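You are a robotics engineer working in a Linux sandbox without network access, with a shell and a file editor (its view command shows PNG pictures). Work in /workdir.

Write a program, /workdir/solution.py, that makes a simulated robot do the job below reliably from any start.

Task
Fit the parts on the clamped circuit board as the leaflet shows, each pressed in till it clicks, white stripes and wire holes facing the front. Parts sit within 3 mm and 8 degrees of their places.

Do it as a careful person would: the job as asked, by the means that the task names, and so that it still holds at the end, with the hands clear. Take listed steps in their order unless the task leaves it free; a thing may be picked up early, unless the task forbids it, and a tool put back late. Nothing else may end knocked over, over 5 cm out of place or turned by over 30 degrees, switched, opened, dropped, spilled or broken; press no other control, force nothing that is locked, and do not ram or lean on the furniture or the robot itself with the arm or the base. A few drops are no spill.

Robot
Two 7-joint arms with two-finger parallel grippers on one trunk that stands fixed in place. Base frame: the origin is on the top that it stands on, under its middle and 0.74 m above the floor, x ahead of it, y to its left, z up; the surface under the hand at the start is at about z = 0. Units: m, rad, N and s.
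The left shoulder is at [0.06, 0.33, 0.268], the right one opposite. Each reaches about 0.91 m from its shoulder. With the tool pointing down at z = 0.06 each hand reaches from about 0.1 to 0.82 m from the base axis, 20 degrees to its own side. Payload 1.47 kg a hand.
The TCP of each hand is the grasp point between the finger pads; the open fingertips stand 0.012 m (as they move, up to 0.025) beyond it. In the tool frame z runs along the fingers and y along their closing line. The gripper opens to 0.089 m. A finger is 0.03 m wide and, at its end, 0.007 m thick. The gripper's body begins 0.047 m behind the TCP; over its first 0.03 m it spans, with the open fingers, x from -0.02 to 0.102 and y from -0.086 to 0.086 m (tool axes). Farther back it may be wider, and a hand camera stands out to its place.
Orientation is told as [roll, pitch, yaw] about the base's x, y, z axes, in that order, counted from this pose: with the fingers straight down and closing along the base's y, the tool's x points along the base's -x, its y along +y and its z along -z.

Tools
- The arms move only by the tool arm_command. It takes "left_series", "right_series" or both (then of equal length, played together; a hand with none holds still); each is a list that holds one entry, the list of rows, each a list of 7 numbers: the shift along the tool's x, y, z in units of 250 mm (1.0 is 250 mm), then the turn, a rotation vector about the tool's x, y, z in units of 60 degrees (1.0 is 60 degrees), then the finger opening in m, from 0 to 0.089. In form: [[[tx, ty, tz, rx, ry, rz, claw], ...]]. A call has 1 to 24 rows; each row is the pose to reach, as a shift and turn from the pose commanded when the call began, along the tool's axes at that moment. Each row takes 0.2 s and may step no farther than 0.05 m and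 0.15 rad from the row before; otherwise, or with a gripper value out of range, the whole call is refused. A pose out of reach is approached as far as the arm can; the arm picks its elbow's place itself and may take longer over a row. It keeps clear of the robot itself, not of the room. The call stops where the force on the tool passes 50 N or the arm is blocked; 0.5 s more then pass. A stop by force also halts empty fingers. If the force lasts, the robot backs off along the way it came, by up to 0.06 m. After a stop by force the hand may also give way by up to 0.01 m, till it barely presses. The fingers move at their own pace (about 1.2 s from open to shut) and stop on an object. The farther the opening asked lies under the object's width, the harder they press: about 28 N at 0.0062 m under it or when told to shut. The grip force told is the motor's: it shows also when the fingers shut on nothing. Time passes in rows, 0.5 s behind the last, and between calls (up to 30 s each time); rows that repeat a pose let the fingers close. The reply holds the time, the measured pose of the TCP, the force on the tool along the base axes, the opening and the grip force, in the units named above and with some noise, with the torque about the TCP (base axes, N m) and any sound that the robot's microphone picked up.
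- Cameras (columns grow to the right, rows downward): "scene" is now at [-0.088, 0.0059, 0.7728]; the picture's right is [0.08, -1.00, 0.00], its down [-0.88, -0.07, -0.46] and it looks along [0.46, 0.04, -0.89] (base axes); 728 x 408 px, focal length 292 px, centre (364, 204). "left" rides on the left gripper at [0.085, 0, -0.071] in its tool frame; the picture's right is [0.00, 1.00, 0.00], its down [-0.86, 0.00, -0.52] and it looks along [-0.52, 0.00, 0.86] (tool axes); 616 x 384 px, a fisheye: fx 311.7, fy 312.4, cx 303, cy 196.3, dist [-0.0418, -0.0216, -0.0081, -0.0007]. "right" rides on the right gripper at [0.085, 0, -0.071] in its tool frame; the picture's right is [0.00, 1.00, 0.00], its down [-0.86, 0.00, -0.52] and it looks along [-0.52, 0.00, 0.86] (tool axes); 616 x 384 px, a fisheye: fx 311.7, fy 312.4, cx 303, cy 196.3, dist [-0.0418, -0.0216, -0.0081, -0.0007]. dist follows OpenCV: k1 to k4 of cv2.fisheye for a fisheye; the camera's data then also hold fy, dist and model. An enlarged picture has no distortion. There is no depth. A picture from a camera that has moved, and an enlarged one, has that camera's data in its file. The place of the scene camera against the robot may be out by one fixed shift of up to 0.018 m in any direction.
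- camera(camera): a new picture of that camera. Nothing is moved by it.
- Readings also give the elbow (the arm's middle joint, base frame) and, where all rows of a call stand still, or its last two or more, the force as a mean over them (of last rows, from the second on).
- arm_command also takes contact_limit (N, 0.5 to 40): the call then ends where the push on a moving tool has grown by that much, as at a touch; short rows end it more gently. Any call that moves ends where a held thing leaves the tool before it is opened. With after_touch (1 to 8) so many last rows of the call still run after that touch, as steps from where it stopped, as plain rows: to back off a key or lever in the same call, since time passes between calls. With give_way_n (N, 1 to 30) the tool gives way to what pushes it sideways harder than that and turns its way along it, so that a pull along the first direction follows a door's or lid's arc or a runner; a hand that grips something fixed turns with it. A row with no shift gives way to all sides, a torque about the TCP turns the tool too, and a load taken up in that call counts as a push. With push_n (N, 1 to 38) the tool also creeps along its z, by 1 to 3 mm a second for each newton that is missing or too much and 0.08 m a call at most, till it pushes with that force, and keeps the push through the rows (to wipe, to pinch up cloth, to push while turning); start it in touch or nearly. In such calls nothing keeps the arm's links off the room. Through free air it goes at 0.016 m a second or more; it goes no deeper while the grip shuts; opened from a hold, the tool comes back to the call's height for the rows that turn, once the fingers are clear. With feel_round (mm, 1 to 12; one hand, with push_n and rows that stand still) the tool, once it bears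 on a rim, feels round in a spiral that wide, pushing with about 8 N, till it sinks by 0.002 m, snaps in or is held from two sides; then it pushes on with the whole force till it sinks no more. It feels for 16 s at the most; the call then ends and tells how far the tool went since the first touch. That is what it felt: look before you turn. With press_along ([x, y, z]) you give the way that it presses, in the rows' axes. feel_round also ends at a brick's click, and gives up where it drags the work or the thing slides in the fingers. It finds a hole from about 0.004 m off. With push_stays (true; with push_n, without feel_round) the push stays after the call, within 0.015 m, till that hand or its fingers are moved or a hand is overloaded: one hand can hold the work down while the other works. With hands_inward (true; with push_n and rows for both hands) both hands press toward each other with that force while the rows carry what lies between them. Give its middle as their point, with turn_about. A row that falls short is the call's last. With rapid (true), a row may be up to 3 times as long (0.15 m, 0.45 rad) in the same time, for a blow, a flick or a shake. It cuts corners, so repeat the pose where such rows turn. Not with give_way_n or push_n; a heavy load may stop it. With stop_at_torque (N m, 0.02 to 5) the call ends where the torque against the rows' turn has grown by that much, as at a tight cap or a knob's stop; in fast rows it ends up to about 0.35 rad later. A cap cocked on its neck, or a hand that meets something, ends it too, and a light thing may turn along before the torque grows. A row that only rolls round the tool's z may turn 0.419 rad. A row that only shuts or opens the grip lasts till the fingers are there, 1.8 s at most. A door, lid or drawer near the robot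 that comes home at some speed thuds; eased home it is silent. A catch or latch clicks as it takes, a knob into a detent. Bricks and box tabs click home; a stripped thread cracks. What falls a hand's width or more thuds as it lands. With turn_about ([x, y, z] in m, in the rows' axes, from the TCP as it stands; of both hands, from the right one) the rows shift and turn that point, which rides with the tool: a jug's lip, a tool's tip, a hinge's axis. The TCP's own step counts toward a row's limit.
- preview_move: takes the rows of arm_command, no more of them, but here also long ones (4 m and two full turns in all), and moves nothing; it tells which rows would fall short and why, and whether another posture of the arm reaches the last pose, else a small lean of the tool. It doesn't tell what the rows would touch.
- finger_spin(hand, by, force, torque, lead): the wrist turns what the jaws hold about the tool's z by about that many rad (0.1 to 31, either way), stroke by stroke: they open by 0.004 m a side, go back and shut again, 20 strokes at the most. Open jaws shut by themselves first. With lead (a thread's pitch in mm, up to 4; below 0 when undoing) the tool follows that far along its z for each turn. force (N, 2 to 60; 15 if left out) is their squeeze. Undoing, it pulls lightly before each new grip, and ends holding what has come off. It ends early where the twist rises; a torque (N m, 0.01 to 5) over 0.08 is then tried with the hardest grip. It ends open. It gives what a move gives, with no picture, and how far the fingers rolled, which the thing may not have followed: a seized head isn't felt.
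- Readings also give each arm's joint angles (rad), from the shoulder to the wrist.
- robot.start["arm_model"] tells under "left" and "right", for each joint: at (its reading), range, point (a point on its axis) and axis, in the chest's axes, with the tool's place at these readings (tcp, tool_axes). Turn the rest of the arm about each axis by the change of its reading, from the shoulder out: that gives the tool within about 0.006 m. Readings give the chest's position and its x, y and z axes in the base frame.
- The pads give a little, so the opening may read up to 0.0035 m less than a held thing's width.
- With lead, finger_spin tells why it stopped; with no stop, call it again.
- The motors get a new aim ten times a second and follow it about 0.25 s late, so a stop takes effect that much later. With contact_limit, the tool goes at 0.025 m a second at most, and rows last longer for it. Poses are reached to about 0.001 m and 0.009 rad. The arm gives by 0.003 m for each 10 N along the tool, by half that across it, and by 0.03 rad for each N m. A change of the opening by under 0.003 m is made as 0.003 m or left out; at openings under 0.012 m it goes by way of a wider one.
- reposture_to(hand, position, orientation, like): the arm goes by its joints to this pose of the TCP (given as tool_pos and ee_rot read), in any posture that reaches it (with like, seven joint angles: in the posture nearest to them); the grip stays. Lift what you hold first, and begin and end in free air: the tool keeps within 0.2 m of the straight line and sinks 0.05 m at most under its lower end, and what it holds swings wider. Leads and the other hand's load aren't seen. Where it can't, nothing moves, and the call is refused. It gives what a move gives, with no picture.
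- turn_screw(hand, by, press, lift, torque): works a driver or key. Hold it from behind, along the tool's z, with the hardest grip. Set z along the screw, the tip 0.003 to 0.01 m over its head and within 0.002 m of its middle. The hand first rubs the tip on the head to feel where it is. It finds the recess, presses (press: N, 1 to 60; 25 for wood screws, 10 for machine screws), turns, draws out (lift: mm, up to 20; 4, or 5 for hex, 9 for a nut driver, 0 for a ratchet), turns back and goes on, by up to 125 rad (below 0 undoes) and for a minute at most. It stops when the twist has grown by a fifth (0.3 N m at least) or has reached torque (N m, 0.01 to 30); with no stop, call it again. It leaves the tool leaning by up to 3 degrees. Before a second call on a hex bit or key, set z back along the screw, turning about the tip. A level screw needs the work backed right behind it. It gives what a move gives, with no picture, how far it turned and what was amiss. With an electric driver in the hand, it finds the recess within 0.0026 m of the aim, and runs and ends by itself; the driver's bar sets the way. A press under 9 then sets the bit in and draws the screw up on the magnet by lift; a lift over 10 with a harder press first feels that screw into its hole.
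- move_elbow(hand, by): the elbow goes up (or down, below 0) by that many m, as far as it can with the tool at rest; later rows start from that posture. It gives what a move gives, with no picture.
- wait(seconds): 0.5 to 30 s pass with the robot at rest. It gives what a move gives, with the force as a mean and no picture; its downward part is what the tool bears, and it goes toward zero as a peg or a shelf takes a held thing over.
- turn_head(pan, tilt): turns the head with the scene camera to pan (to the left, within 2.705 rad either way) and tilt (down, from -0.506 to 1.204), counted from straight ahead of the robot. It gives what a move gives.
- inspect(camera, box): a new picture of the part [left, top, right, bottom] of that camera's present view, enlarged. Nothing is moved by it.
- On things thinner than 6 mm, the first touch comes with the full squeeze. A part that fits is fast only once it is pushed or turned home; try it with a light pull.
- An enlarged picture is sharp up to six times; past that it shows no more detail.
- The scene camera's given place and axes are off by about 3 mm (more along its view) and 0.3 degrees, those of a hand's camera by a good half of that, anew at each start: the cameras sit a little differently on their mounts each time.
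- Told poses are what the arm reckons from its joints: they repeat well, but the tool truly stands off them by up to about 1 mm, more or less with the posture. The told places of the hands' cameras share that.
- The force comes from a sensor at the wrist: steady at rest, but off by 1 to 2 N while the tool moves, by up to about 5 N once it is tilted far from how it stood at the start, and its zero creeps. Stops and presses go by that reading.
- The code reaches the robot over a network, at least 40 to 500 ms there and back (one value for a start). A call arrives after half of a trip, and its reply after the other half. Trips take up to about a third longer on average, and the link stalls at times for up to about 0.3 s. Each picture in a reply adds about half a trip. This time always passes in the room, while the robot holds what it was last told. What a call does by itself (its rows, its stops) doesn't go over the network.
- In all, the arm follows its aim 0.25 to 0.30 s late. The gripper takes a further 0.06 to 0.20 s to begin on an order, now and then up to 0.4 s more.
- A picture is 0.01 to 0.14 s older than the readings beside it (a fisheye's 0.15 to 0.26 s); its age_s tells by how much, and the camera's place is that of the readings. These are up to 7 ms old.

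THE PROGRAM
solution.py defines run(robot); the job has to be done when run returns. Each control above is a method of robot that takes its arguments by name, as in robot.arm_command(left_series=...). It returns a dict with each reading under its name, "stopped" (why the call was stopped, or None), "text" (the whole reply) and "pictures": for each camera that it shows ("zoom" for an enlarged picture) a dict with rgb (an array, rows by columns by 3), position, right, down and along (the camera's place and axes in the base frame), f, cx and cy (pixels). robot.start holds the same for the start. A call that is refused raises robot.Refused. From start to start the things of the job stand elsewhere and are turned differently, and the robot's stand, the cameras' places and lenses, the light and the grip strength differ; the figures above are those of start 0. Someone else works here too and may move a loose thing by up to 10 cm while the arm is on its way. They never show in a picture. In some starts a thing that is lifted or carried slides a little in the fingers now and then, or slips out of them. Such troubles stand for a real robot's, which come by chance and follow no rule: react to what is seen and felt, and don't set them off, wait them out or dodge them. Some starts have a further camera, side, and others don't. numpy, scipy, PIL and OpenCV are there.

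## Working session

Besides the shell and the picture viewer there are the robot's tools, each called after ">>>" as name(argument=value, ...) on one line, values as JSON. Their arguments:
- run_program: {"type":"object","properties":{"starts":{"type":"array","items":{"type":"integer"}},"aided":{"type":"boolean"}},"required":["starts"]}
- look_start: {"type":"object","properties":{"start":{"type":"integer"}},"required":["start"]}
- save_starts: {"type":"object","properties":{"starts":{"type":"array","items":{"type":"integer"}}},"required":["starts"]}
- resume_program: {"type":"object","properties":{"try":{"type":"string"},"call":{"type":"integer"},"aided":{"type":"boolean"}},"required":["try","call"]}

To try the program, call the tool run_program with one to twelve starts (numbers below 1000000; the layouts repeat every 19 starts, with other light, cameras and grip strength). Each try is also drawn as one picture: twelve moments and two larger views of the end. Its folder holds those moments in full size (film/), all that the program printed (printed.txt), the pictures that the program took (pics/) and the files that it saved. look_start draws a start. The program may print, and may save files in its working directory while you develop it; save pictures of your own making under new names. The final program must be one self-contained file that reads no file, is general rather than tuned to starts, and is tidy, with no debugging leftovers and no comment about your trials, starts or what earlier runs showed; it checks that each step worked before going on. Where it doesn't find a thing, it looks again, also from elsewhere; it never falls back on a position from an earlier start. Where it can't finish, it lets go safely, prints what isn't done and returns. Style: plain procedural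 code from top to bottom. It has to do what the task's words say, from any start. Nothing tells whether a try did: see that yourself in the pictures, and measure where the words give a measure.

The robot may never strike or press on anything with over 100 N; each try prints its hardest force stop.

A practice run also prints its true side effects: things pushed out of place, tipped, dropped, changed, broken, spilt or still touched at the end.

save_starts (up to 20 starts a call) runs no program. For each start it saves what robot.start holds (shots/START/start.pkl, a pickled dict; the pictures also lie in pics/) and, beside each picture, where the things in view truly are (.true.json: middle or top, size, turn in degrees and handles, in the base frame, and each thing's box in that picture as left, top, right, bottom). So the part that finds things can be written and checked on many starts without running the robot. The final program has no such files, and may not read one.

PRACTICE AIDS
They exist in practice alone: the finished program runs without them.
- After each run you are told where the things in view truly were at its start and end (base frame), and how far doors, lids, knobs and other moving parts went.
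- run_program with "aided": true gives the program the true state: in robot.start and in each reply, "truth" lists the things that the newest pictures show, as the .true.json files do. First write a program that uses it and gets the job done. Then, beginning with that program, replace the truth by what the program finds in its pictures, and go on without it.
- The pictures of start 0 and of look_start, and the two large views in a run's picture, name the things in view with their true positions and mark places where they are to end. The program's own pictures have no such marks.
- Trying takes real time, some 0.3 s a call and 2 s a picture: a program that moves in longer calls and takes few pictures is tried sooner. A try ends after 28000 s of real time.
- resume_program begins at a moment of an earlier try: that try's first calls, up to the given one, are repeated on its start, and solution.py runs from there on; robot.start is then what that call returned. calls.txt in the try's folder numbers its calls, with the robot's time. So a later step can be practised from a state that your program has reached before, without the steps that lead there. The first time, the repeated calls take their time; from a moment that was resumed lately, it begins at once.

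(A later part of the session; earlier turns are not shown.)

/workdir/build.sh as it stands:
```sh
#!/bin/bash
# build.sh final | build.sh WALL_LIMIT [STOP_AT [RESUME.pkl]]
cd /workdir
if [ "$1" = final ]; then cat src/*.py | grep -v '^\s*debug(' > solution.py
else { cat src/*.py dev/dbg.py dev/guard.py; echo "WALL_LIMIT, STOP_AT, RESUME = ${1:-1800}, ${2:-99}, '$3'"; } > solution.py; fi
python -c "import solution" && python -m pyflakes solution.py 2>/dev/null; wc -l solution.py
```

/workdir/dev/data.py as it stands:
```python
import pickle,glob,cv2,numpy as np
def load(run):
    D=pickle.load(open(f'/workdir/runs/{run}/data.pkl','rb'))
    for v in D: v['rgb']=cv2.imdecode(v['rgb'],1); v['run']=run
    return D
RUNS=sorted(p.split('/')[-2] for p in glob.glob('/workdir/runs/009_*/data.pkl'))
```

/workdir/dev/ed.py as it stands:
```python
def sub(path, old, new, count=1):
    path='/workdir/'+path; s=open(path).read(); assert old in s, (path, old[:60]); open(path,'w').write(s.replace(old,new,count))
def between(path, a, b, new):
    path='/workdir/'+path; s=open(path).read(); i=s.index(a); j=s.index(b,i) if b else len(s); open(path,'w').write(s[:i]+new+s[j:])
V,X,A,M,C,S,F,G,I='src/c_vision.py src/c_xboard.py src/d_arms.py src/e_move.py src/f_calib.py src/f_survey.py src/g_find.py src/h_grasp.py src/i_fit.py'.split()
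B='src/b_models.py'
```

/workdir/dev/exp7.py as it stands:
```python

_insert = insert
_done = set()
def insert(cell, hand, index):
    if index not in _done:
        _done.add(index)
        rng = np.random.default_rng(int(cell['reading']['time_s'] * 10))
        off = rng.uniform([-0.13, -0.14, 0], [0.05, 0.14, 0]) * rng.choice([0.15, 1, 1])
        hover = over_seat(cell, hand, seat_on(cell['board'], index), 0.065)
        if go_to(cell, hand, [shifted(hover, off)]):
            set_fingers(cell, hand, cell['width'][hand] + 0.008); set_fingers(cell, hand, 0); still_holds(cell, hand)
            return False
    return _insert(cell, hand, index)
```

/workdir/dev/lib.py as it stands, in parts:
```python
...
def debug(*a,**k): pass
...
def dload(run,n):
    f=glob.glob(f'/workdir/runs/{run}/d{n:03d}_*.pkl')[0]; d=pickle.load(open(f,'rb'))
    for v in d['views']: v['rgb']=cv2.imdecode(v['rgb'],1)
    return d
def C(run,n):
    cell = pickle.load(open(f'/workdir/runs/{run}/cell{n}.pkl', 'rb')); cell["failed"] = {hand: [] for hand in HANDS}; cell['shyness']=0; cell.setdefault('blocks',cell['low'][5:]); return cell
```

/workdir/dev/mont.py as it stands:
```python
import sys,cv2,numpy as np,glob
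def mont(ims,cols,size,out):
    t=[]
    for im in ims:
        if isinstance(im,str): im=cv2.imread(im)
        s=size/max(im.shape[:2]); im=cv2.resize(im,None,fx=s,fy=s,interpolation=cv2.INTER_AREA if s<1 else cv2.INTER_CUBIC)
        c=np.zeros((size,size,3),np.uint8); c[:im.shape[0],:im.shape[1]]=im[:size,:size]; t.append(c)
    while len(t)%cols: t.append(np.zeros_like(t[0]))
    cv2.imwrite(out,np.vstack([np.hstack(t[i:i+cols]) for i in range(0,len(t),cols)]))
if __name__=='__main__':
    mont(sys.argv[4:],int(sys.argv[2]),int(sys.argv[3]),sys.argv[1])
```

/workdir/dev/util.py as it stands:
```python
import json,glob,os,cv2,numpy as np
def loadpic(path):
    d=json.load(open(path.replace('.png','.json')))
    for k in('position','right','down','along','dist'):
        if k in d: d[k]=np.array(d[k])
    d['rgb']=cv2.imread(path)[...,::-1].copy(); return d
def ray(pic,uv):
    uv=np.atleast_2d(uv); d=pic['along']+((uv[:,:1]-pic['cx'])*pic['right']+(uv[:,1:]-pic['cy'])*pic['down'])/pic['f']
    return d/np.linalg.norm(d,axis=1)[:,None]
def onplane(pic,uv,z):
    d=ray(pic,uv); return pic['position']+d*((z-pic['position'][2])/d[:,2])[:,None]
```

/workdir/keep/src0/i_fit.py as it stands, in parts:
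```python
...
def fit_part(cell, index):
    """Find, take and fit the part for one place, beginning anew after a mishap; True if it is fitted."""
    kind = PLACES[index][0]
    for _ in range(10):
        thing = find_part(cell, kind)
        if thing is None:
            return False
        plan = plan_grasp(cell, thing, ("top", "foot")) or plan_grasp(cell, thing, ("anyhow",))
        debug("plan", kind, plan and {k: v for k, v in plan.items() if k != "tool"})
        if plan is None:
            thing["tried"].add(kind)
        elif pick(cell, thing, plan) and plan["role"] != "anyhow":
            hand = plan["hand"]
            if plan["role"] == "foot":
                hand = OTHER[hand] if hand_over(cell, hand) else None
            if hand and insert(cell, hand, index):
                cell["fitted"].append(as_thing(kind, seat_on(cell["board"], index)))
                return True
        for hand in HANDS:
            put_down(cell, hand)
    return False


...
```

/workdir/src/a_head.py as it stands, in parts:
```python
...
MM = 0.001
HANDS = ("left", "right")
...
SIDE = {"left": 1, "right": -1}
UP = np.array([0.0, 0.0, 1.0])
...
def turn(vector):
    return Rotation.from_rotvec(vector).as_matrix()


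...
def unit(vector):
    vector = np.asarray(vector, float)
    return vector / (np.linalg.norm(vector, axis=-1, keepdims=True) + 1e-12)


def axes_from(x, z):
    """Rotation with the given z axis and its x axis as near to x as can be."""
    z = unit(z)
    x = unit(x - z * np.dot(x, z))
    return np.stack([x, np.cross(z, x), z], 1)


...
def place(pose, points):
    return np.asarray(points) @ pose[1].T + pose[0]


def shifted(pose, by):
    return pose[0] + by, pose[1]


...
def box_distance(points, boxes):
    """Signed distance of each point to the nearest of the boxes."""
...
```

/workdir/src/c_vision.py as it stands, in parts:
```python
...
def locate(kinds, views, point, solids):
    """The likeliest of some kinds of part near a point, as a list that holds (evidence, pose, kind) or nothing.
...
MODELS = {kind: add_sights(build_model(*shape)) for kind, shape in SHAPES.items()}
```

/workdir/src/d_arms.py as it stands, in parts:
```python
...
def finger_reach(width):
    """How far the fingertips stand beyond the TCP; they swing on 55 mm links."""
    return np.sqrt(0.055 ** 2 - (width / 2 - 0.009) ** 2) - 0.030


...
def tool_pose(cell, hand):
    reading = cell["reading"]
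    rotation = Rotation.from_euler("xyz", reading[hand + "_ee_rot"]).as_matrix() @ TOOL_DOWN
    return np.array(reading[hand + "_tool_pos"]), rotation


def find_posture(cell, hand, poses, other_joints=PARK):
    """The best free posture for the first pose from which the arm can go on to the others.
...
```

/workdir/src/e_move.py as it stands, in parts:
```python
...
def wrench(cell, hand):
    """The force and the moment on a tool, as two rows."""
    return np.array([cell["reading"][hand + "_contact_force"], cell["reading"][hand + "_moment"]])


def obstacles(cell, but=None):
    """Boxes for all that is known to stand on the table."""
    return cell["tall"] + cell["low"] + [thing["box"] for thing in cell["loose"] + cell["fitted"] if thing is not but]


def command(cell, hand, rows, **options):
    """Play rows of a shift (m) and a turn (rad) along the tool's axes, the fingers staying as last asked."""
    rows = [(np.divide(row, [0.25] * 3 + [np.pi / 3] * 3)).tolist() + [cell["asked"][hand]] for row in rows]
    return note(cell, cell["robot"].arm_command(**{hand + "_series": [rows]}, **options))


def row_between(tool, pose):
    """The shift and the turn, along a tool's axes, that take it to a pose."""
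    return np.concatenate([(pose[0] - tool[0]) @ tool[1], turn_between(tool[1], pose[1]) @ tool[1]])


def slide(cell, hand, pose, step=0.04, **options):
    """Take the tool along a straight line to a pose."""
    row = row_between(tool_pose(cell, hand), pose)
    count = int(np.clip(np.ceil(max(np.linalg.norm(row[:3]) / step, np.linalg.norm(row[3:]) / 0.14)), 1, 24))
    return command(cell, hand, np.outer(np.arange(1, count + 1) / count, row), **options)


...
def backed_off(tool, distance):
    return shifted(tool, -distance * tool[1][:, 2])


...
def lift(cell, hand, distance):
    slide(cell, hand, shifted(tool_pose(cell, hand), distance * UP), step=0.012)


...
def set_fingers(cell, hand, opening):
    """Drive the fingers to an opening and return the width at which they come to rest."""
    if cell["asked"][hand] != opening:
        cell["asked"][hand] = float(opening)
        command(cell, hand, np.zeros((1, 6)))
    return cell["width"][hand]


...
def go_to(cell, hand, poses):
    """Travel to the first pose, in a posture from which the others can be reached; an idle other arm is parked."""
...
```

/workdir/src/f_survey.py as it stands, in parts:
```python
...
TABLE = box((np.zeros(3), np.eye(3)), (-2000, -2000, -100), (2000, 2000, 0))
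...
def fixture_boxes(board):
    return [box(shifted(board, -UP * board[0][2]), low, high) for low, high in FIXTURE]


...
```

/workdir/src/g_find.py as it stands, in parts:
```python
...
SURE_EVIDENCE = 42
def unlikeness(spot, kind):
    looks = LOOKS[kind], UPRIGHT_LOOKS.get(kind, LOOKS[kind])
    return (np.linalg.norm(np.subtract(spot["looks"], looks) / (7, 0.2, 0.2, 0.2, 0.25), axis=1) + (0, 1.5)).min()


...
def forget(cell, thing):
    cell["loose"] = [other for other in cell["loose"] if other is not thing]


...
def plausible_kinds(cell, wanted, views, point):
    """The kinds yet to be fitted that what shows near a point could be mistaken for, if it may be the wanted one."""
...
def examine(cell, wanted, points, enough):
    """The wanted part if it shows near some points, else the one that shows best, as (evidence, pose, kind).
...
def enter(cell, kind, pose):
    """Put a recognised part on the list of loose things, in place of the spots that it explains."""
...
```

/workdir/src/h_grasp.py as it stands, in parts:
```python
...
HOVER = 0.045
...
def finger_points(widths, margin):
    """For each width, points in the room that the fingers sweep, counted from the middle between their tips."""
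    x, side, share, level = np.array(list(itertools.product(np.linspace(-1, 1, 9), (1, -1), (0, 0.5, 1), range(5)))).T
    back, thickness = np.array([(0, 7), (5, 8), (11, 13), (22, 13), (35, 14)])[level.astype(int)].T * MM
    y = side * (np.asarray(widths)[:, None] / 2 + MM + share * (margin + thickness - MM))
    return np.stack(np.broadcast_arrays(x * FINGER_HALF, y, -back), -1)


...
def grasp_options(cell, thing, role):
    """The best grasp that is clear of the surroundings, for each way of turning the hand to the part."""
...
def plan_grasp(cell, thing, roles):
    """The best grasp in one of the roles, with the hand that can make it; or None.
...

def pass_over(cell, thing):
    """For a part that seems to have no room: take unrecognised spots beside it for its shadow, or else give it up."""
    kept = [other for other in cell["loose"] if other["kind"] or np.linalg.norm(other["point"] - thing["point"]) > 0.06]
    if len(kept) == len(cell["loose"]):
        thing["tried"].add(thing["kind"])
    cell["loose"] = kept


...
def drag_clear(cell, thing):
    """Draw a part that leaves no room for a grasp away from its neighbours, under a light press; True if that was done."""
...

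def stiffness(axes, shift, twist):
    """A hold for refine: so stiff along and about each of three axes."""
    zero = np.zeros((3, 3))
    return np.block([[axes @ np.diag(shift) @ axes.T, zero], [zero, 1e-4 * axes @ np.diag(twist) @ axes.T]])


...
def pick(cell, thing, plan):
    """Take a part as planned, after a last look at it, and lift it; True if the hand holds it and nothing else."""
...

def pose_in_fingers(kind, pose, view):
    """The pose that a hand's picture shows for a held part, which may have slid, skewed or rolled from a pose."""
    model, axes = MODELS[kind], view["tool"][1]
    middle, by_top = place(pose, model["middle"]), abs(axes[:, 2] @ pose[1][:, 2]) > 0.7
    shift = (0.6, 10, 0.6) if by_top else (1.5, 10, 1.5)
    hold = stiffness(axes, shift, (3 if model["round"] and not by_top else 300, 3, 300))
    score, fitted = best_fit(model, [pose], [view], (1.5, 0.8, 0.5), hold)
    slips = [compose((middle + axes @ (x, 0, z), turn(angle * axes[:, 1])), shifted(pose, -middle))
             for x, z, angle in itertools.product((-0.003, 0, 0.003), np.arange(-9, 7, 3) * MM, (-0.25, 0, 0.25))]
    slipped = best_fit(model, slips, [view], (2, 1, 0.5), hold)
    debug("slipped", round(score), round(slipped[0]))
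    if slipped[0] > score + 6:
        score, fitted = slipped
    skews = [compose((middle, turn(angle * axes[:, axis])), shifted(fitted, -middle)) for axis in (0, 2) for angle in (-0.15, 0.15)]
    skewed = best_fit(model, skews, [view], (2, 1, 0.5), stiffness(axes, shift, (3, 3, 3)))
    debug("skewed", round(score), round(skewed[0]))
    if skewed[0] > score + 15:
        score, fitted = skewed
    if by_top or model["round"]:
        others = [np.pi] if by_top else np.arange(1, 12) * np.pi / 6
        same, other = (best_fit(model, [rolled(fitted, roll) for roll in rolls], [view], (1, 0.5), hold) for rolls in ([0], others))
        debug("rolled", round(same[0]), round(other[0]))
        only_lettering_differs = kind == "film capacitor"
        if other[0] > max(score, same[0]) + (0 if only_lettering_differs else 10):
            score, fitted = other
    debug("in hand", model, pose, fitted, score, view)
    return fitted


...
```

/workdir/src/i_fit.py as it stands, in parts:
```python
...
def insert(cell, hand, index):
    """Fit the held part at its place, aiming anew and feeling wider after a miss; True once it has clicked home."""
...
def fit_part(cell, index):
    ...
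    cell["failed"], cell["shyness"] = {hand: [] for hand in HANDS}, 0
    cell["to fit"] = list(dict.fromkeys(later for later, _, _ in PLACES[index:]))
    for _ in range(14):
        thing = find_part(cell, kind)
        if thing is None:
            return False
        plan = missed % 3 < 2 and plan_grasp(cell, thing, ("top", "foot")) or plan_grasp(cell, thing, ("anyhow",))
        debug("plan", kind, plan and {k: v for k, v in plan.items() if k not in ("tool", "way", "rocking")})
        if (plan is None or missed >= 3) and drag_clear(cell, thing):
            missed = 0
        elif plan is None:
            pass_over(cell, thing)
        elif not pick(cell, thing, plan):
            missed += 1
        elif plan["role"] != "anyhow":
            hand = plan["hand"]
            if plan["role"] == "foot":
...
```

```bash
cd /workdir; grep -E 'examine.*-> output terminal' runs/050_start4/log.txt | cut -c1-130; grep -B3 -A1 push_n=5 runs/050_start4/trace.txt | cut -c1-170 | sed -n '1,5p;31,42p'
```

```text
40 examine d003 output terminal [0.296 0.04  0.012] -> output terminal 66 [0.295 0.041 0.009] tilt 90
46 examine d004 output terminal [0.296 0.04  0.012] -> output terminal 56 [0.295 0.041 0.009] tilt 91
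62 examine d005 output terminal [0.295 0.024 0.009] -> output terminal 73 [0.295 0.041 0.008] tilt 90
68 examine d006 output terminal [0.295 0.041 0.008] -> output terminal 71 [0.295 0.041 0.009] tilt 90
74 examine d007 output terminal [0.295 0.041 0.008] -> output terminal 66 [0.295 0.041 0.01 ] tilt 90
87 examine d008 output terminal [0.295 0.024 0.01 ] -> output terminal 43 [0.297 0.042 0.008] tilt 78
93 examine d009 output terminal [0.295 0.024 0.01 ] -> output terminal 30 [0.296 0.042 0.009] tilt 83
251 examine d026 output terminal [0.294 0.04  0.012] -> output terminal 72 [0.295 0.041 0.009] tilt 90
257 examine d027 output terminal [0.294 0.04  0.012] -> output terminal 59 [0.295 0.041 0.009] tilt 90
273 examine d028 output terminal [0.289 0.026 0.009] -> output terminal 70 [0.296 0.041 0.009] tilt 90
279 examine d029 output terminal [0.289 0.026 0.009] -> output terminal 69 [0.296 0.041 0.01 ] tilt 90
292 examine d030 output terminal [0.289 0.026 0.01 ] -> output terminal 70 [0.295 0.028 0.006] tilt 90
305 examine d031 output terminal [0.283 0.016 0.006] -> output terminal 77 [0.295 0.027 0.007] tilt 90
318 examine d032 output terminal [0.279 0.02  0.007] -> output terminal 74 [0.294 0.027 0.006] tilt 90
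331 examine d033 output terminal [0.282 0.015 0.006] -> output terminal 61 [0.294 0.027 0.005] tilt 89
344 examine d034 output terminal [0.282 0.015 0.005] -> output terminal 66 [0.294 0.027 0.006] tilt 90
357 examine d035 output terminal [0.282 0.015 0.006] -> output terminal 71 [0.295 0.027 0.006] tilt 90
370 examine d036 output terminal [0.279 0.021 0.006] -> output terminal 65 [0.294 0.028 0.006] tilt 90
383 examine d037 output terminal [0.282 0.016 0.006] -> output terminal 62 [0.295 0.027 0.006] tilt 90
51 w71 t407.2 reposture_to | l p[294.8, 19.6, 85.8] F[-0.1, 0.1, -0.2] w0.0 g20.7 
52 w71 t408.0 arm_command l1x[-0.3, -14.0, 32.3, 0.2, -0.3, 0.0, 0.0] | l p[295.9, 19.7, 50.7] F[0.3, 0.2, -0.3] w0.0 g21.4 
53 w72 t410.6 arm_command l11x[1.1, -8.1, 18.5, -0.2, 0.2, 0.2, 0.0] contact_limit=3 | l p[295.1, 19.6, 37.7] F[-1.1, -0.2, 1.6] w0.0 g21.0 STOP stopped in row 10 (left h
54 w74 t412.8 arm_command l8x[-0.0, -22.1, -9.3, 0.0, 0.0, 0.0, 0.0] push_n=5 press_along=[0.0, -0.38941834230865047, 0.9210609940028851] | l p[294.8, -3.5, 23.8] F[-0.8,
55 w75 t415.1 arm_command l4x[-0.1, 17.6, -41.4, 0.0, 0.0, 0.0, 0.0] | l p[294.8, -5.1, 67.1] F[0.2, 0.0, -0.2] w0.0 g20.5 
294 w615 t957.5 reposture_to | l p[286.1, 19.5, 82.5] F[0.3, 0.1, -0.4] w0.0 g20.6 
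295 w615 t958.4 arm_command l1x[0.3, 0.0, 34.9, -0.0, 0.2, -0.1, 0.0] | l p[286.4, 19.5, 47.8] F[0.1, 0.0, -0.1] w0.0 g20.7 
296 w616 t960.5 arm_command l11x[-0.1, -0.1, 20.2, -0.2, -0.1, -0.1, 0.0] contact_limit=3 | l p[286.8, 19.6, 38.1] F[0.2, -0.1, 0.2] w0.0 g21.3 STOP stopped in row 8 (lef
297 w618 t962.8 arm_command l8x[-24.0, 0.0, 0.0, 0.0, 0.0, 0.0, 0.0] push_n=5 press_along=[0.0, 0.0, 1.0] | l p[269.2, 2.5, 36.2] F[0.6, 0.1, -0.3] w0.0 g20.9 
298 w619 t964.4 arm_command l4x[0.1, 0.1, -45.0, 0.0, 0.0, 0.0, 0.0] | l p[269.8, 3.0, 82.3] F[0.3, -0.1, -0.4] w0.0 g20.9 
--
307 w633 t981.3 reposture_to | l p[294.9, 26.5, 83.2] F[0.3, 0.2, -0.2] w0.0 g21.7 
308 w633 t982.2 arm_command l1x[0.1, -0.4, 35.3, 0.1, 0.2, -0.0, 0.0] | l p[294.9, 27.8, 48.1] F[0.3, 0.2, -0.4] w0.0 g21.9 
309 w634 t984.3 arm_command l11x[-0.5, 1.0, 20.2, -0.3, -0.0, -0.0, 0.0] contact_limit=3 | l p[294.7, 26.7, 38.3] F[0.2, -0.1, -0.1] w0.0 g22.0 STOP stopped in row 8 (lef
310 w636 t986.6 arm_command l8x[-24.0, -0.0, 0.0, 0.0, 0.0, 0.0, 0.0] push_n=5 press_along=[0.0, 0.0, 1.0000000000000002] | l p[272.5, 16.8, 39.4] F[0.1, 2.7, 7.6] w0.0 g
311 w637 t988.1 arm_command l4x[0.2, 0.1, -45.0, 0.0, 0.0, 0.0, 0.0] | l p[272.3, 18.0, 81.8] F[0.3, 0.0, -0.2] w0.0 g21.8 
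--
```

```bash
cd /workdir; export OMP_NUM_THREADS=1 OPENBLAS_NUM_THREADS=1; python - <<'E'
import sys; sys.path.insert(0,'dev')
from ed import *
between(G,'def pass_over','def stiffness','')
sub(G,'def pose_in_fingers','''def roll_clear(cell, thing):
    """Roll a lying can toward its freer side, under a light press of the shut fingertips; True if that was done."""
    model, axis = MODELS[thing["kind"]], thing["pose"][1][:, 2]
    if not model["round"] or abs(axis[2]) > 0.5:
        return False
    skin = place(thing["pose"], model["faces"][::4, :3])
    around = [(middle, axes, half) for middle, axes, half in obstacles(cell, thing)
              if middle[2] + np.abs(axes[2]) @ half > skin[:, 2].min() + 0.004]
    stroke = max((way * unit(np.cross(axis, UP)) for way in (0.024, -0.024)),
                 key=lambda stroke: np.quantile(box_distance(skin + stroke / 2, around), 0.05))
    tips, shut = thing["point"] + UP * model["high"][0], dict(cell, width=dict.fromkeys(HANDS, 0))
    for roll, hand in itertools.product(np.array([0, 2, 1, 3]) * np.pi / 2, sorted(HANDS, key=lambda hand: -SIDE[hand] * tips[1])):
        rotation = axes_from(stroke, -UP) @ turn(UP * roll)
        fingers = place((tips, rotation), finger_points([0], 0)[0])
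        tool = backed_off((tips, rotation), finger_reach(0))
        way = [shifted(tool, HOVER * UP), tool, shifted(tool, stroke)]
        if box_distance(np.vstack([fingers, fingers + stroke]), around).min() > MM and find_posture(shut, hand, way):
            set_fingers(cell, hand, 0)
            if go_to(cell, hand, way):
                slide(cell, hand, shifted(tool, 0.01 * UP))
                slide(cell, hand, shifted(tool, -0.01 * UP), step=0.002, contact_limit=3)
                command(cell, hand, np.outer(np.arange(1, 9) / 8, row_between(tool, way[2])), push_n=5)
                debug("dragged", hand, stroke, (tool_pose(cell, hand)[0] - way[2][0]) / MM, wrench(cell, hand)[0])
                lift(cell, hand, HOVER)
                thing["point"] = thing["point"] + stroke / 2
                return True
    return False


def make_room(cell, thing):
    """For a part that can't be taken: find out what lies beside it, else pick up such a neighbour, else roll the part.

    False if none of this is possible.
    """
    beside = [other for other in cell["loose"] if other is not thing and np.linalg.norm(other["point"] - thing["point"]) < 0.06]
    unknown = [other for other in beside if not other["kind"]]
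    for spot in unknown:
        likeliest = min(cell["to fit"], key=lambda kind: unlikeness(spot, kind))
        score, pose, kind = examine(cell, likeliest, spot["point"][None], SURE_EVIDENCE)
        forget(cell, spot)
        if score > SURE_EVIDENCE:
            enter(cell, kind, pose)
    if unknown:
        return True
    plans = ((other, plan_grasp(cell, other, ("anyhow",))) for other in beside)
    return any(plan and pick(cell, other, plan) for other, plan in plans) or roll_clear(cell, thing)


def pose_in_fingers''')
sub(I,'''and drag_clear(cell, thing):''','''and make_room(cell, thing):''')
sub(I,'pass_over(cell, thing)','thing["tried"].add(kind)')
E
grep -A14 -E '^2[0-9][0-9] map' runs/050_start4/log.txt | cut -c1-80 | grep -E '^ +\[ ?0\.[23]'; grep -E 'examine.*-> film' runs/050_start4/log.txt | cut -c1-130; cd dev;  cat > t5.py <<'E'
from lib import *
import lib
cell=C('048_start4',1); cell['to fit']=list(MODELS)
for n in (3,31):
  d=dload('050_start4',n); cell['loose']=[]
  solids=[TABLE]+fixture_boxes(cell['board'])
  pt=np.array([0.287,0.064,0.012])
  f=locate(plausible_kinds(cell,'film capacitor',dload('050_start4',3)['views'],pt),dload('050_start4',3)['views'],pt,solids)[0]; print(f[0],f[2]); fl=enter(cell,f[2],f[1])
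  th=enter(cell,d['kind'],d['pose']); print(len(cell['loose']),d['pose'][1][:,2])
  for t in (th,fl):
   for role in ('top','foot','anyhow'):
    o=grasp_options(cell,t,role); p=plan_grasp(cell,t,(role,)); print(t['kind'],role,len(o),p and (p['tips'],p['tool'][1][:,2],p['width']))
E
python t5.py
```

```text
    [0.229 0.073] 0.98 [37.74  0.    0.47  0.    0.03] 
    [0.209 0.185] 0.98 [35.67  0.    0.    0.    0.37] 
    [0.286 0.065] 0.92 [30.59  0.    0.73  0.   -0.03] 
    [ 0.247 -0.221] 0.76 [22.63  0.    0.    0.8  -0.16] 
    [0.294 0.04 ] 0.64 [12.49  0.    0.    0.    0.17]
109 examine d010 output terminal [0.289 0.057 0.009] -> film capacitor 96 [0.283 0.069 0.006] tilt 90
78.17023261816028 film capacitor
2 [ 0.997  0.078 -0.009]
output terminal top 0 None
output terminal foot 0 None
output terminal anyhow 10 (array([0.298, 0.041, 0.014]), array([-0.008, -0.006, -1.   ]), np.float64(0.014300000000000004))
film capacitor top 0 None
film capacitor foot 0 None
film capacitor anyhow 20 (array([0.286, 0.071, 0.008]), array([-0.015, -0.008, -1.   ]), np.float64(0.020149999999999998))
78.17023261816028 film capacitor
2 [ 0.977 -0.213 -0.001]
output terminal top 0 None
output terminal foot 1 (array([0.28 , 0.03 , 0.006]), array([-0.195,  0.046, -0.98 ]), np.float64(0.018000000000000006))
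output terminal anyhow 12 (array([0.289, 0.028, 0.003]), array([-0.   ,  0.003, -1.   ]), np.float64(0.018000000000000006))
film capacitor top 0 None
film capacitor foot 2 (array([0.269, 0.065, 0.004]), array([-0.015, -0.008, -1.   ]), np.float64(0.026000000000000006))
film capacitor anyhow 34 (array([0.287, 0.068, 0.005]), array([-0.015, -0.008, -1.   ]), np.float64(0.026000000000000006))
```

```bash
cd /workdir; ./build.sh 900 2 /workdir/runs/048_start4/cell1.pkl
```

```text
2195 solution.py
```

>>> resume_program(try="048_start4", call=196, aided=true)

```text
start 4: the program ran to its end; ended at 523 s after 129 calls; force stops 0; side effects: none; picture: runs/052_start4/film.png
truly, at the start (base frame, m): mains terminal middle [0.281, 0.133, 0.007], turned -177.0 degrees; film capacitor middle [0.284, 0.068, 0.006], turned 100.0 degrees; ring choke middle [0.198, 0.268, 0.009], turned 132.0 degrees; dimming module middle [0.118, -0.091, 0.008], turned 124.0 degrees; bulk capacitor middle [0.532, 0.426, 0.011], turned 139.0 degrees; power transformer middle [0.226, 0.074, 0.017], turned 63.0 degrees; transistor cooler middle [0.208, 0.185, 0.008], turned -162.0 degrees; output capacitor middle [0.509, -0.239, 0.008], turned -41.0 degrees; output capacitor middle [0.249, -0.219, 0.008], turned 78.0 degrees; output terminal middle [0.491, -0.026, 0.007], turned 46.0 degrees; left kitting block middle [0.37, 0.43, 0.006], turned -90.0 degrees; right kitting block middle [0.37, -0.13, 0.006], turned -90.0 degrees; leaflet middle [0.675, 0.153, 0.133], turned -95.0 degrees; board carton middle [0.71, -0.35, 0.06], turned -86.0 degrees; emptied bin middle [0.705, 0.67, 0.038], turned -93.0 degrees
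truly, at the end (base frame, m): mains terminal middle [0.346, 0.242, 0.03], turned -90.0 degrees; film capacitor middle [0.284, 0.068, 0.006], turned 100.0 degrees; ring choke middle [0.198, 0.268, 0.009], turned 132.0 degrees; dimming module middle [0.118, -0.091, 0.008], turned 124.0 degrees; bulk capacitor middle [0.532, 0.426, 0.011], turned 139.0 degrees; bulk capacitor middle [0.13, 0.419, 0.011], turned 6.0 degrees; power transformer middle [0.226, 0.074, 0.017], turned 63.0 degrees; transistor cooler middle [0.208, 0.185, 0.008], turned -162.0 degrees; output capacitor middle [0.509, -0.239, 0.008], turned -41.0 degrees; output capacitor middle [0.249, -0.219, 0.008], turned 78.0 degrees; output terminal middle [0.346, 0.054, 0.03], turned -90.0 degrees; right kitting block middle [0.37, -0.13, 0.006], turned -90.0 degrees; leaflet middle [0.675, 0.153, 0.133], turned -95.0 degrees; left kitting block middle [0.37, 0.43, 0.006], turned -90.0 degrees
ABORTED stop at part
```

```bash
cd /workdir; python dev/story.py "052*" all; ./build.sh 4000; cat dev/exp7.py >> solution.py
```

```text
## 4
   1:outp@0 e MAP E65 E56 NOPLAN E105 E69 E60 anyR put E71 fooR i40 i47 d0.7 h0 CLICK
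2195 solution.py
```

>>> run_program(starts=[8,9,10,12,13,14,15,16], aided=true)

```text
start 8: the program ran to its end; ended at 2615 s after 1413 calls; force stops 0; side effects: none; picture: runs/053_start8/film.png
truly, at the start (base frame, m): mains terminal middle [0.461, -0.039, 0.009], turned -76.0 degrees; film capacitor middle [0.482, -0.21, 0.006], turned 62.0 degrees; ring choke middle [0.261, 0.077, 0.009], turned 45.0 degrees; dimming module middle [0.144, -0.215, 0.008], turned 111.0 degrees; bulk capacitor middle [0.471, 0.352, 0.011], turned 40.0 degrees; bulk capacitor middle [0.37, 0.326, 0.014], turned 59.0 degrees; power transformer middle [0.268, -0.206, 0.017], turned -180.0 degrees; transistor cooler middle [0.556, 0.187, 0.008], turned -25.0 degrees; output capacitor middle [0.218, -0.206, 0.008], turned -97.0 degrees; output capacitor middle [0.289, -0.055, 0.008], turned 158.0 degrees; output terminal middle [0.47, 0.007, 0.007], turned 100.0 degrees; leaflet middle [0.62, -0.074, 0.133], turned -89.0 degrees; left kitting block middle [0.335, 0.236, 0.006], turned -97.0 degrees; right kitting block middle [0.37, -0.33, 0.006], turned -90.0 degrees; emptied bin middle [0.705, 0.47, 0.038], turned -93.0 degrees
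truly, at the end (base frame, m): mains terminal middle [0.346, 0.042, 0.03], turned -89.0 degrees; film capacitor middle [0.408, 0.042, 0.031], turned -90.0 degrees; ring choke middle [0.408, -0.004, 0.035], turned -90.0 degrees; dimming module middle [0.35, -0.004, 0.03], turned -90.0 degrees; bulk capacitor middle [0.352, -0.048, 0.039], turned -90.0 degrees; bulk capacitor middle [0.41, -0.048, 0.039], turned -90.0 degrees; power transformer middle [0.406, -0.097, 0.036], turned -90.0 degrees; transistor cooler middle [0.346, -0.097, 0.036], turned -90.0 degrees; output capacitor middle [0.42, -0.146, 0.034], turned -90.0 degrees; output capacitor middle [0.384, -0.146, 0.034], turned -90.0 degrees; output terminal middle [0.346, -0.146, 0.03], turned -90.0 degrees
All parts are fitted and clicked home.

start 9: the program ran to its end; ended at 2924 s after 1747 calls; force stops 0; side effects: none; picture: runs/053_start9/film.png
truly, at the start (base frame, m): mains terminal middle [0.386, 0.36, 0.007], turned 147.0 degrees; film capacitor middle [0.264, -0.084, 0.006], turned 112.0 degrees; ring choke middle [0.453, 0.107, 0.013], turned 97.0 degrees; dimming module middle [0.486, -0.153, 0.008], turned 120.0 degrees; bulk capacitor middle [0.081, 0.227, 0.011], turned -2.0 degrees; bulk capacitor middle [0.464, -0.015, 0.016], turned -19.0 degrees; power transformer middle [0.566, -0.425, 0.017], turned -71.0 degrees; transistor cooler middle [0.568, 0.264, 0.008], turned -117.0 degrees; output capacitor middle [0.391, -0.417, 0.008], turned -176.0 degrees; output capacitor middle [0.5, -0.11, 0.008], turned -169.0 degrees; output terminal middle [0.528, -0.261, 0.007], turned -63.0 degrees; right kitting block middle [0.37, -0.33, 0.006], turned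 -90.0 degrees; left kitting block middle [0.37, 0.23, 0.006], turned -90.0 degrees; leaflet middle [0.638, 0.005, 0.133], turned -91.0 degrees
truly, at the end (base frame, m): mains terminal middle [0.346, 0.042, 0.03], turned -90.0 degrees; film capacitor middle [0.408, 0.042, 0.031], turned -90.0 degrees; ring choke middle [0.408, -0.004, 0.035], turned 90.0 degrees; dimming module middle [0.35, -0.004, 0.03], turned -90.0 degrees; bulk capacitor middle [-0.023, -0.081, 0.011], turned -171.0 degrees; bulk capacitor middle [0.41, -0.048, 0.039], turned -90.0 degrees; power transformer middle [0.406, -0.097, 0.036], turned -90.0 degrees; transistor cooler middle [0.346, -0.097, 0.036], turned -90.0 degrees; output capacitor middle [0.42, -0.146, 0.034], turned -90.0 degrees; output capacitor middle [0.384, -0.146, 0.034], turned -90.0 degrees; output terminal middle [0.346, -0.146, 0.03], turned -90.0 degrees
Not done: bulk capacitor not fitted.

start 10: the program ran to its end; ended at 2639 s after 1631 calls; force stops 0; side effects: none; picture: runs/053_start10/film.png
truly, at the start (base frame, m): mains terminal middle [0.189, 0.129, 0.007], turned -134.0 degrees; film capacitor middle [0.458, -0.226, 0.006], turned 23.0 degrees; ring choke middle [0.328, 0.391, 0.012], turned 174.0 degrees; dimming module middle [0.199, -0.013, 0.008], turned 97.0 degrees; bulk capacitor middle [0.191, 0.201, 0.011], turned 106.0 degrees; bulk capacitor middle [0.47, 0.144, 0.011], turned -176.0 degrees; power transformer middle [0.347, -0.402, 0.017], turned -139.0 degrees; transistor cooler middle [0.416, 0.509, 0.008], turned -36.0 degrees; output capacitor middle [0.468, -0.091, 0.008], turned 0.0 degrees; output capacitor middle [0.224, -0.135, 0.008], turned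 166.0 degrees; output terminal middle [0.078, -0.235, 0.007], turned 155.0 degrees; left kitting block middle [0.353, 0.301, 0.006], turned -86.0 degrees; leaflet middle [0.613, 0.04, 0.133], turned -103.0 degrees; right kitting block middle [0.32, -0.23, 0.006], turned -90.0 degrees
truly, at the end (base frame, m): mains terminal middle [0.296, 0.142, 0.03], turned -90.0 degrees; film capacitor middle [0.358, 0.142, 0.031], turned -90.0 degrees; ring choke middle [0.358, 0.096, 0.035], turned -90.0 degrees; dimming module middle [0.3, 0.096, 0.03], turned -90.0 degrees; bulk capacitor middle [0.36, 0.052, 0.039], turned -90.0 degrees; bulk capacitor middle [0.302, 0.052, 0.039], turned -90.0 degrees; power transformer middle [0.356, 0.003, 0.036], turned -90.0 degrees; transistor cooler middle [0.296, 0.003, 0.036], turned -90.0 degrees; output capacitor middle [0.334, -0.046, 0.034], turned -90.0 degrees; output capacitor middle [0.37, -0.046, 0.034], turned -90.0 degrees; output terminal middle [0.296, -0.046, 0.03], turned -90.0 degrees
All parts are fitted and clicked home.

start 12: the program ran to its end; ended at 3025 s after 1572 calls; force stops 0; side effects: none; picture: runs/053_start12/film.png
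truly, at the start (base frame, m): mains terminal middle [0.169, 0.231, 0.007], turned 120.0 degrees; film capacitor middle [0.279, 0.095, 0.006], turned -147.0 degrees; ring choke middle [0.19, 0.371, 0.009], turned -152.0 degrees; dimming module middle [0.331, 0.006, 0.016], turned -109.0 degrees; bulk capacitor middle [0.509, 0.157, 0.011], turned 49.0 degrees; bulk capacitor middle [0.516, 0.291, 0.011], turned 50.0 degrees; power transformer middle [0.457, -0.285, 0.017], turned -64.0 degrees; transistor cooler middle [0.218, 0.17, 0.008], turned 30.0 degrees; output capacitor middle [0.527, -0.083, 0.008], turned 43.0 degrees; output capacitor middle [0.486, -0.229, 0.008], turned 36.0 degrees; output terminal middle [0.192, 0.031, 0.007], turned -127.0 degrees; right kitting block middle [0.37, -0.13, 0.006], turned -90.0 degrees; left kitting block middle [0.37, 0.43, 0.006], turned -90.0 degrees; leaflet middle [0.665, 0.154, 0.133], turned -89.0 degrees
truly, at the end (base frame, m): mains terminal middle [0.346, 0.242, 0.03], turned -90.0 degrees; film capacitor middle [0.408, 0.242, 0.031], turned -90.0 degrees; ring choke middle [0.408, 0.196, 0.035], turned -90.0 degrees; dimming module middle [0.35, 0.196, 0.03], turned -90.0 degrees; bulk capacitor middle [0.41, 0.152, 0.039], turned -90.0 degrees; bulk capacitor middle [0.352, 0.152, 0.039], turned -90.0 degrees; power transformer middle [0.406, 0.103, 0.036], turned -90.0 degrees; transistor cooler middle [0.346, 0.103, 0.036], turned -89.0 degrees; output capacitor middle [0.384, 0.054, 0.034], turned -90.0 degrees; output capacitor middle [0.42, 0.054, 0.034], turned -90.0 degrees; output terminal middle [0.346, 0.054, 0.03], turned -90.0 degrees; left kitting block middle [0.37, 0.43, 0.006], turned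 -90.0 degrees
All parts are fitted and clicked home.

start 13: the program ran to its end; ended at 2330 s after 1419 calls; force stops 0; side effects: none; picture: runs/053_start13/film.png
truly, at the start (base frame, m): mains terminal middle [0.45, 0.017, 0.007], turned -57.0 degrees; film capacitor middle [0.466, -0.282, 0.006], turned 161.0 degrees; ring choke middle [0.431, 0.455, 0.009], turned -58.0 degrees; dimming module middle [0.18, -0.099, 0.008], turned 38.0 degrees; bulk capacitor middle [0.465, 0.17, 0.011], turned 136.0 degrees; bulk capacitor middle [0.118, 0.166, 0.011], turned -40.0 degrees; power transformer middle [0.162, -0.337, 0.017], turned -49.0 degrees; transistor cooler middle [0.189, 0.04, 0.008], turned -178.0 degrees; output capacitor middle [0.219, -0.012, 0.008], turned 70.0 degrees; output capacitor middle [0.231, -0.324, 0.008], turned -39.0 degrees; output terminal middle [0.497, -0.15, 0.007], turned -76.0 degrees; board carton middle [0.66, -0.45, 0.06], turned -86.0 degrees; leaflet middle [0.609, 0.114, 0.133], turned -91.0 degrees; left kitting block middle [0.32, 0.33, 0.006], turned -90.0 degrees; right kitting block middle [0.32, -0.23, 0.006], turned -90.0 degrees
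truly, at the end (base frame, m): mains terminal middle [0.296, 0.142, 0.03], turned -90.0 degrees; film capacitor middle [0.358, 0.142, 0.031], turned -90.0 degrees; ring choke middle [0.358, 0.096, 0.035], turned 90.0 degrees; dimming module middle [0.3, 0.096, 0.03], turned -90.0 degrees; bulk capacitor middle [0.36, 0.052, 0.039], turned -90.0 degrees; bulk capacitor middle [0.302, 0.052, 0.039], turned -90.0 degrees; power transformer middle [0.356, 0.003, 0.036], turned -90.0 degrees; transistor cooler middle [0.296, 0.003, 0.036], turned -89.0 degrees; output capacitor middle [0.37, -0.046, 0.034], turned -90.0 degrees; output capacitor middle [0.334, -0.046, 0.034], turned -90.0 degrees; output terminal middle [0.296, -0.046, 0.03], turned -90.0 degrees; left kitting block middle [0.32, 0.33, 0.006], turned -90.0 degrees
All parts are fitted and clicked home.

start 14: the program ran to its end; ended at 1336 s after 879 calls; force stops 0; side effects: none; picture: runs/053_start14/film.png
truly, at the start (base frame, m): mains terminal middle [0.459, 0.027, 0.007], turned 168.0 degrees; film capacitor middle [0.469, -0.323, 0.006], turned -26.0 degrees; ring choke middle [0.389, 0.019, 0.013], turned -159.0 degrees; dimming module middle [0.413, -0.348, 0.012], turned -179.0 degrees; bulk capacitor middle [0.312, 0.284, 0.011], turned -118.0 degrees; bulk capacitor middle [0.095, 0.163, 0.011], turned -52.0 degrees; power transformer middle [0.212, -0.207, 0.017], turned 26.0 degrees; transistor cooler middle [0.248, -0.099, 0.008], turned 95.0 degrees; output capacitor middle [0.242, -0.327, 0.008], turned -95.0 degrees; output capacitor middle [0.408, -0.568, 0.008], turned -23.0 degrees; output terminal middle [0.199, -0.464, 0.007], turned 132.0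 degrees; right kitting block middle [0.37, -0.432, 0.006], turned -90.0 degrees; leaflet middle [0.617, -0.144, 0.133], turned -93.0 degrees; left kitting block middle [0.37, 0.13, 0.006], turned -90.0 degrees; board carton middle [0.71, -0.65, 0.06], turned -86.0 degrees
truly, at the end (base frame, m): mains terminal middle [0.346, -0.058, 0.03], turned -89.0 degrees; film capacitor middle [0.408, -0.058, 0.031], turned -90.0 degrees; ring choke middle [0.389, 0.019, 0.013], turned -159.0 degrees; dimming module middle [0.35, -0.104, 0.03], turned -90.0 degrees; bulk capacitor middle [0.312, 0.284, 0.011], turned -118.0 degrees; bulk capacitor middle [0.095, 0.163, 0.011], turned -52.0 degrees; power transformer middle [0.212, -0.207, 0.017], turned 26.0 degrees; transistor cooler middle [0.248, -0.099, 0.008], turned 95.0 degrees; output capacitor middle [0.373, -0.308, 0.015], turned 85.0 degrees; output capacitor middle [0.42, -0.246, 0.034], turned -90.0 degrees; output terminal middle [0.346, -0.246, 0.03], turned -89.0 degrees; right kitting block middle [0.37, -0.433, 0.006], turned -90.0 degrees
Not done: output capacitor, ring choke, transistor cooler, transformer, bulk capacitor, bulk capacitor not fitted.

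start 15: the program ran to its end; ended at 2159 s after 1467 calls; force stops 0; side effects: none; picture: runs/053_start15/film.png
truly, at the start (base frame, m): mains terminal middle [0.275, 0.149, 0.007], turned -38.0 degrees; film capacitor middle [0.499, 0.01, 0.006], turned -148.0 degrees; ring choke middle [0.488, 0.288, 0.009], turned -100.0 degrees; dimming module middle [0.209, 0.019, 0.008], turned -96.0 degrees; bulk capacitor middle [0.207, 0.101, 0.011], turned -23.0 degrees; bulk capacitor middle [0.187, 0.15, 0.011], turned 0.0 degrees; power transformer middle [0.497, -0.058, 0.017], turned -103.0 degrees; transistor cooler middle [0.424, 0.362, 0.011], turned 141.0 degrees; output capacitor middle [0.484, -0.174, 0.008], turned 91.0 degrees; output capacitor middle [0.343, -0.13, 0.008], turned 68.0 degrees; output terminal middle [0.545, -0.28, 0.007], turned -23.0 degrees; right kitting block middle [0.37, -0.23, 0.006], turned -90.0 degrees; leaflet middle [0.639, -0.014, 0.133], turned -89.0 degrees; left kitting block middle [0.309, 0.357, 0.006], turned -88.0 degrees; board carton middle [0.71, -0.45, 0.06], turned -86.0 degrees
truly, at the end (base frame, m): mains terminal middle [0.346, 0.142, 0.03], turned -90.0 degrees; film capacitor middle [0.408, 0.142, 0.031], turned -90.0 degrees; ring choke middle [0.408, 0.096, 0.035], turned 90.0 degrees; dimming module middle [0.35, 0.096, 0.03], turned -90.0 degrees; bulk capacitor middle [0.41, 0.052, 0.039], turned -90.0 degrees; bulk capacitor middle [0.352, 0.052, 0.039], turned -90.0 degrees; power transformer middle [0.406, 0.003, 0.036], turned -90.0 degrees; transistor cooler middle [0.346, 0.003, 0.036], turned -90.0 degrees; output capacitor middle [0.384, -0.046, 0.034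], turned -90.0 degrees; output capacitor middle [0.42, -0.046, 0.034], turned -90.0 degrees; output terminal middle [0.346, -0.046, 0.03], turned -90.0 degrees; left kitting block middle [0.309, 0.357, 0.006], turned -88.0 degrees
All parts are fitted and clicked home.

start 16: the program ran to its end; ended at 4916 s after 2905 calls; force stops 0; side effects: none; picture: runs/053_start16/film.png
truly, at the start (base frame, m): mains terminal middle [0.501, 0.263, 0.007], turned -28.0 degrees; film capacitor middle [0.334, -0.454, 0.006], turned -79.0 degrees; ring choke middle [0.081, 0.21, 0.009], turned -53.0 degrees; dimming module middle [0.113, -0.178, 0.008], turned -104.0 degrees; bulk capacitor middle [0.095, 0.148, 0.011], turned -102.0 degrees; bulk capacitor middle [0.152, 0.179, 0.011], turned -164.0 degrees; power transformer middle [0.436, -0.195, 0.019], turned 33.0 degrees; transistor cooler middle [0.427, -0.066, 0.008], turned -119.0 degrees; output capacitor middle [0.301, -0.36, 0.008], turned -85.0 degrees; output capacitor middle [0.455, -0.27, 0.008], turned 89.0 degrees; output terminal middle [0.186, -0.411, 0.007], turned 80.0 degrees; leaflet middle [0.606, -0.021, 0.133], turned -82.0 degrees; right kitting block middle [0.343, -0.279, 0.006], turned -98.0 degrees; left kitting block middle [0.32, 0.28, 0.006], turned -90.0 degrees
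truly, at the end (base frame, m): mains terminal middle [0.296, 0.092, 0.03], turned -89.0 degrees; film capacitor middle [0.358, 0.092, 0.031], turned -90.0 degrees; ring choke middle [0.081, 0.21, 0.009], turned -53.0 degrees; dimming module middle [0.3, 0.046, 0.03], turned -90.0 degrees; bulk capacitor middle [0.095, 0.148, 0.011], turned -102.0 degrees; bulk capacitor middle [0.152, 0.179, 0.011], turned -164.0 degrees; power transformer middle [0.42, -0.44, 0.017], turned 90.0 degrees; transistor cooler middle [0.427, -0.066, 0.008], turned -119.0 degrees; output capacitor middle [0.37, -0.096, 0.034], turned -90.0 degrees; output capacitor middle [0.334, -0.096, 0.034], turned -90.0 degrees; output terminal middle [0.296, -0.096, 0.03], turned -89.0 degrees
Not done: ring choke, transistor cooler, transformer, bulk capacitor, bulk capacitor not fitted.
```

```bash
cd /workdir; python dev/story.py '053_start16' | cut -c1-1200 | tail -5; python dev/story.py '053_start14' | tail -1 | cut -c1-700;  python dev/story.py '053_start9' | tail -1 | cut -c1-700; awk '/===== 6/{f=1} f' runs/053_start16/log.txt | grep -E 'examine|plan|close in|no |refused' | sed 's/np.float64//g' | cut -c1-230 | head -16
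```

```text
   2:dimm@335 E72 anyL put E87 fooL i32 LOST MAP E63 anyR put E83 fooR i38 i38 d1.7 h0 CLICK
   3:film@492 E89 fooR i67 LOST MAP E83 fooL i72 i59 i60 d-1.1 h0 CLICK
   4:outp@612 E73 anyL put E76 anyR put E88 fooL i32 LOST MAP E103 fooR i50 i38 i40 d-2.1 h0 CLICK
   5:outp@777 E70 fooR i38 LOST MAP E92 fooR i41 i36 i39 d-2.9 h0 CLICK
   6:ring@895 E54 NOPLAN e MAP e*4 MAP e*4 MAP E68 NOPLAN e MAP e*6 MAP e*4 MAP E70 NOPLAN e MAP e*5 MAP e*4 MAP E70 NOPLAN e MAP e*5 MAP e*4 MAP E60 NOPLAN e MAP e*6 MAP e*3 MAP E69 NOPLAN e MAP e*5 MAP e*4 MAP E71 NOPLAN e MAP e*5 MAP e*4 MAP E65 NOPLAN e MAP e*4 MAP e*5 MAP E59 NOPLAN e MAP e*5 MAP e*4 MAP E63 NOPLAN e MAP e*5 MAP e*4 MAP E67 NOPLAN e MAP e*8 MAP e*4 MAP E62 NOPLAN e MAP e*6 MAP e*3 MAP E53 NOPLAN e MAP e*5 MAP e*4 MAP E57 NOPLAN
   5:outp@590 E45 E53 anyL put E74 fooL refused i27 LOST MAP E17 e e MAP e*10 MAP E17 e*8
   10:bulk@1267 E91 anyL badgrip E98 anyR put E121 fooR i86 LOST MAP e E9 MAP e MAP E18 e MAP e E21 e MAP E33 E9 e E3 MAP E1 MAP e MAP e MAP e MAP e MAP e e E21 e
902 examine d070 ring choke [0.082 0.21  0.012] -> ring choke 54 [0.081 0.209 0.008] tilt 98
902 plan ring choke None
908 examine d071 ring choke [0.333 0.088 0.036] -> None -99
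942 examine d073 ring choke [0.154 0.179 0.012] -> None -99
951 examine d074 ring choke [0.096 0.148 0.012] -> None -99
960 examine d075 ring choke [0.329 0.137 0.017] -> None -99
967 examine d076 ring choke [ 0.33  -0.137  0.017] -> None -99
997 examine d078 ring choke [ 0.423 -0.065  0.012] -> None -99
1005 examine d079 ring choke [0.329 0.084 0.035] -> None -99
1011 examine d080 ring choke [ 0.329 -0.     0.035] -> None -99
1017 examine d081 ring choke [ 0.33  -0.084  0.035] -> None -99
1052 examine d083 ring choke [0.082 0.208 0.012] -> ring choke 68 [0.081 0.209 0.007] tilt 98
1052 plan ring choke None
1058 examine d084 ring choke [0.333 0.088 0.036] -> None -99
1090 examine d086 ring choke [0.155 0.179 0.012] -> None -99
1096 examine d087 ring choke [0.097 0.148 0.012] -> None -99
```

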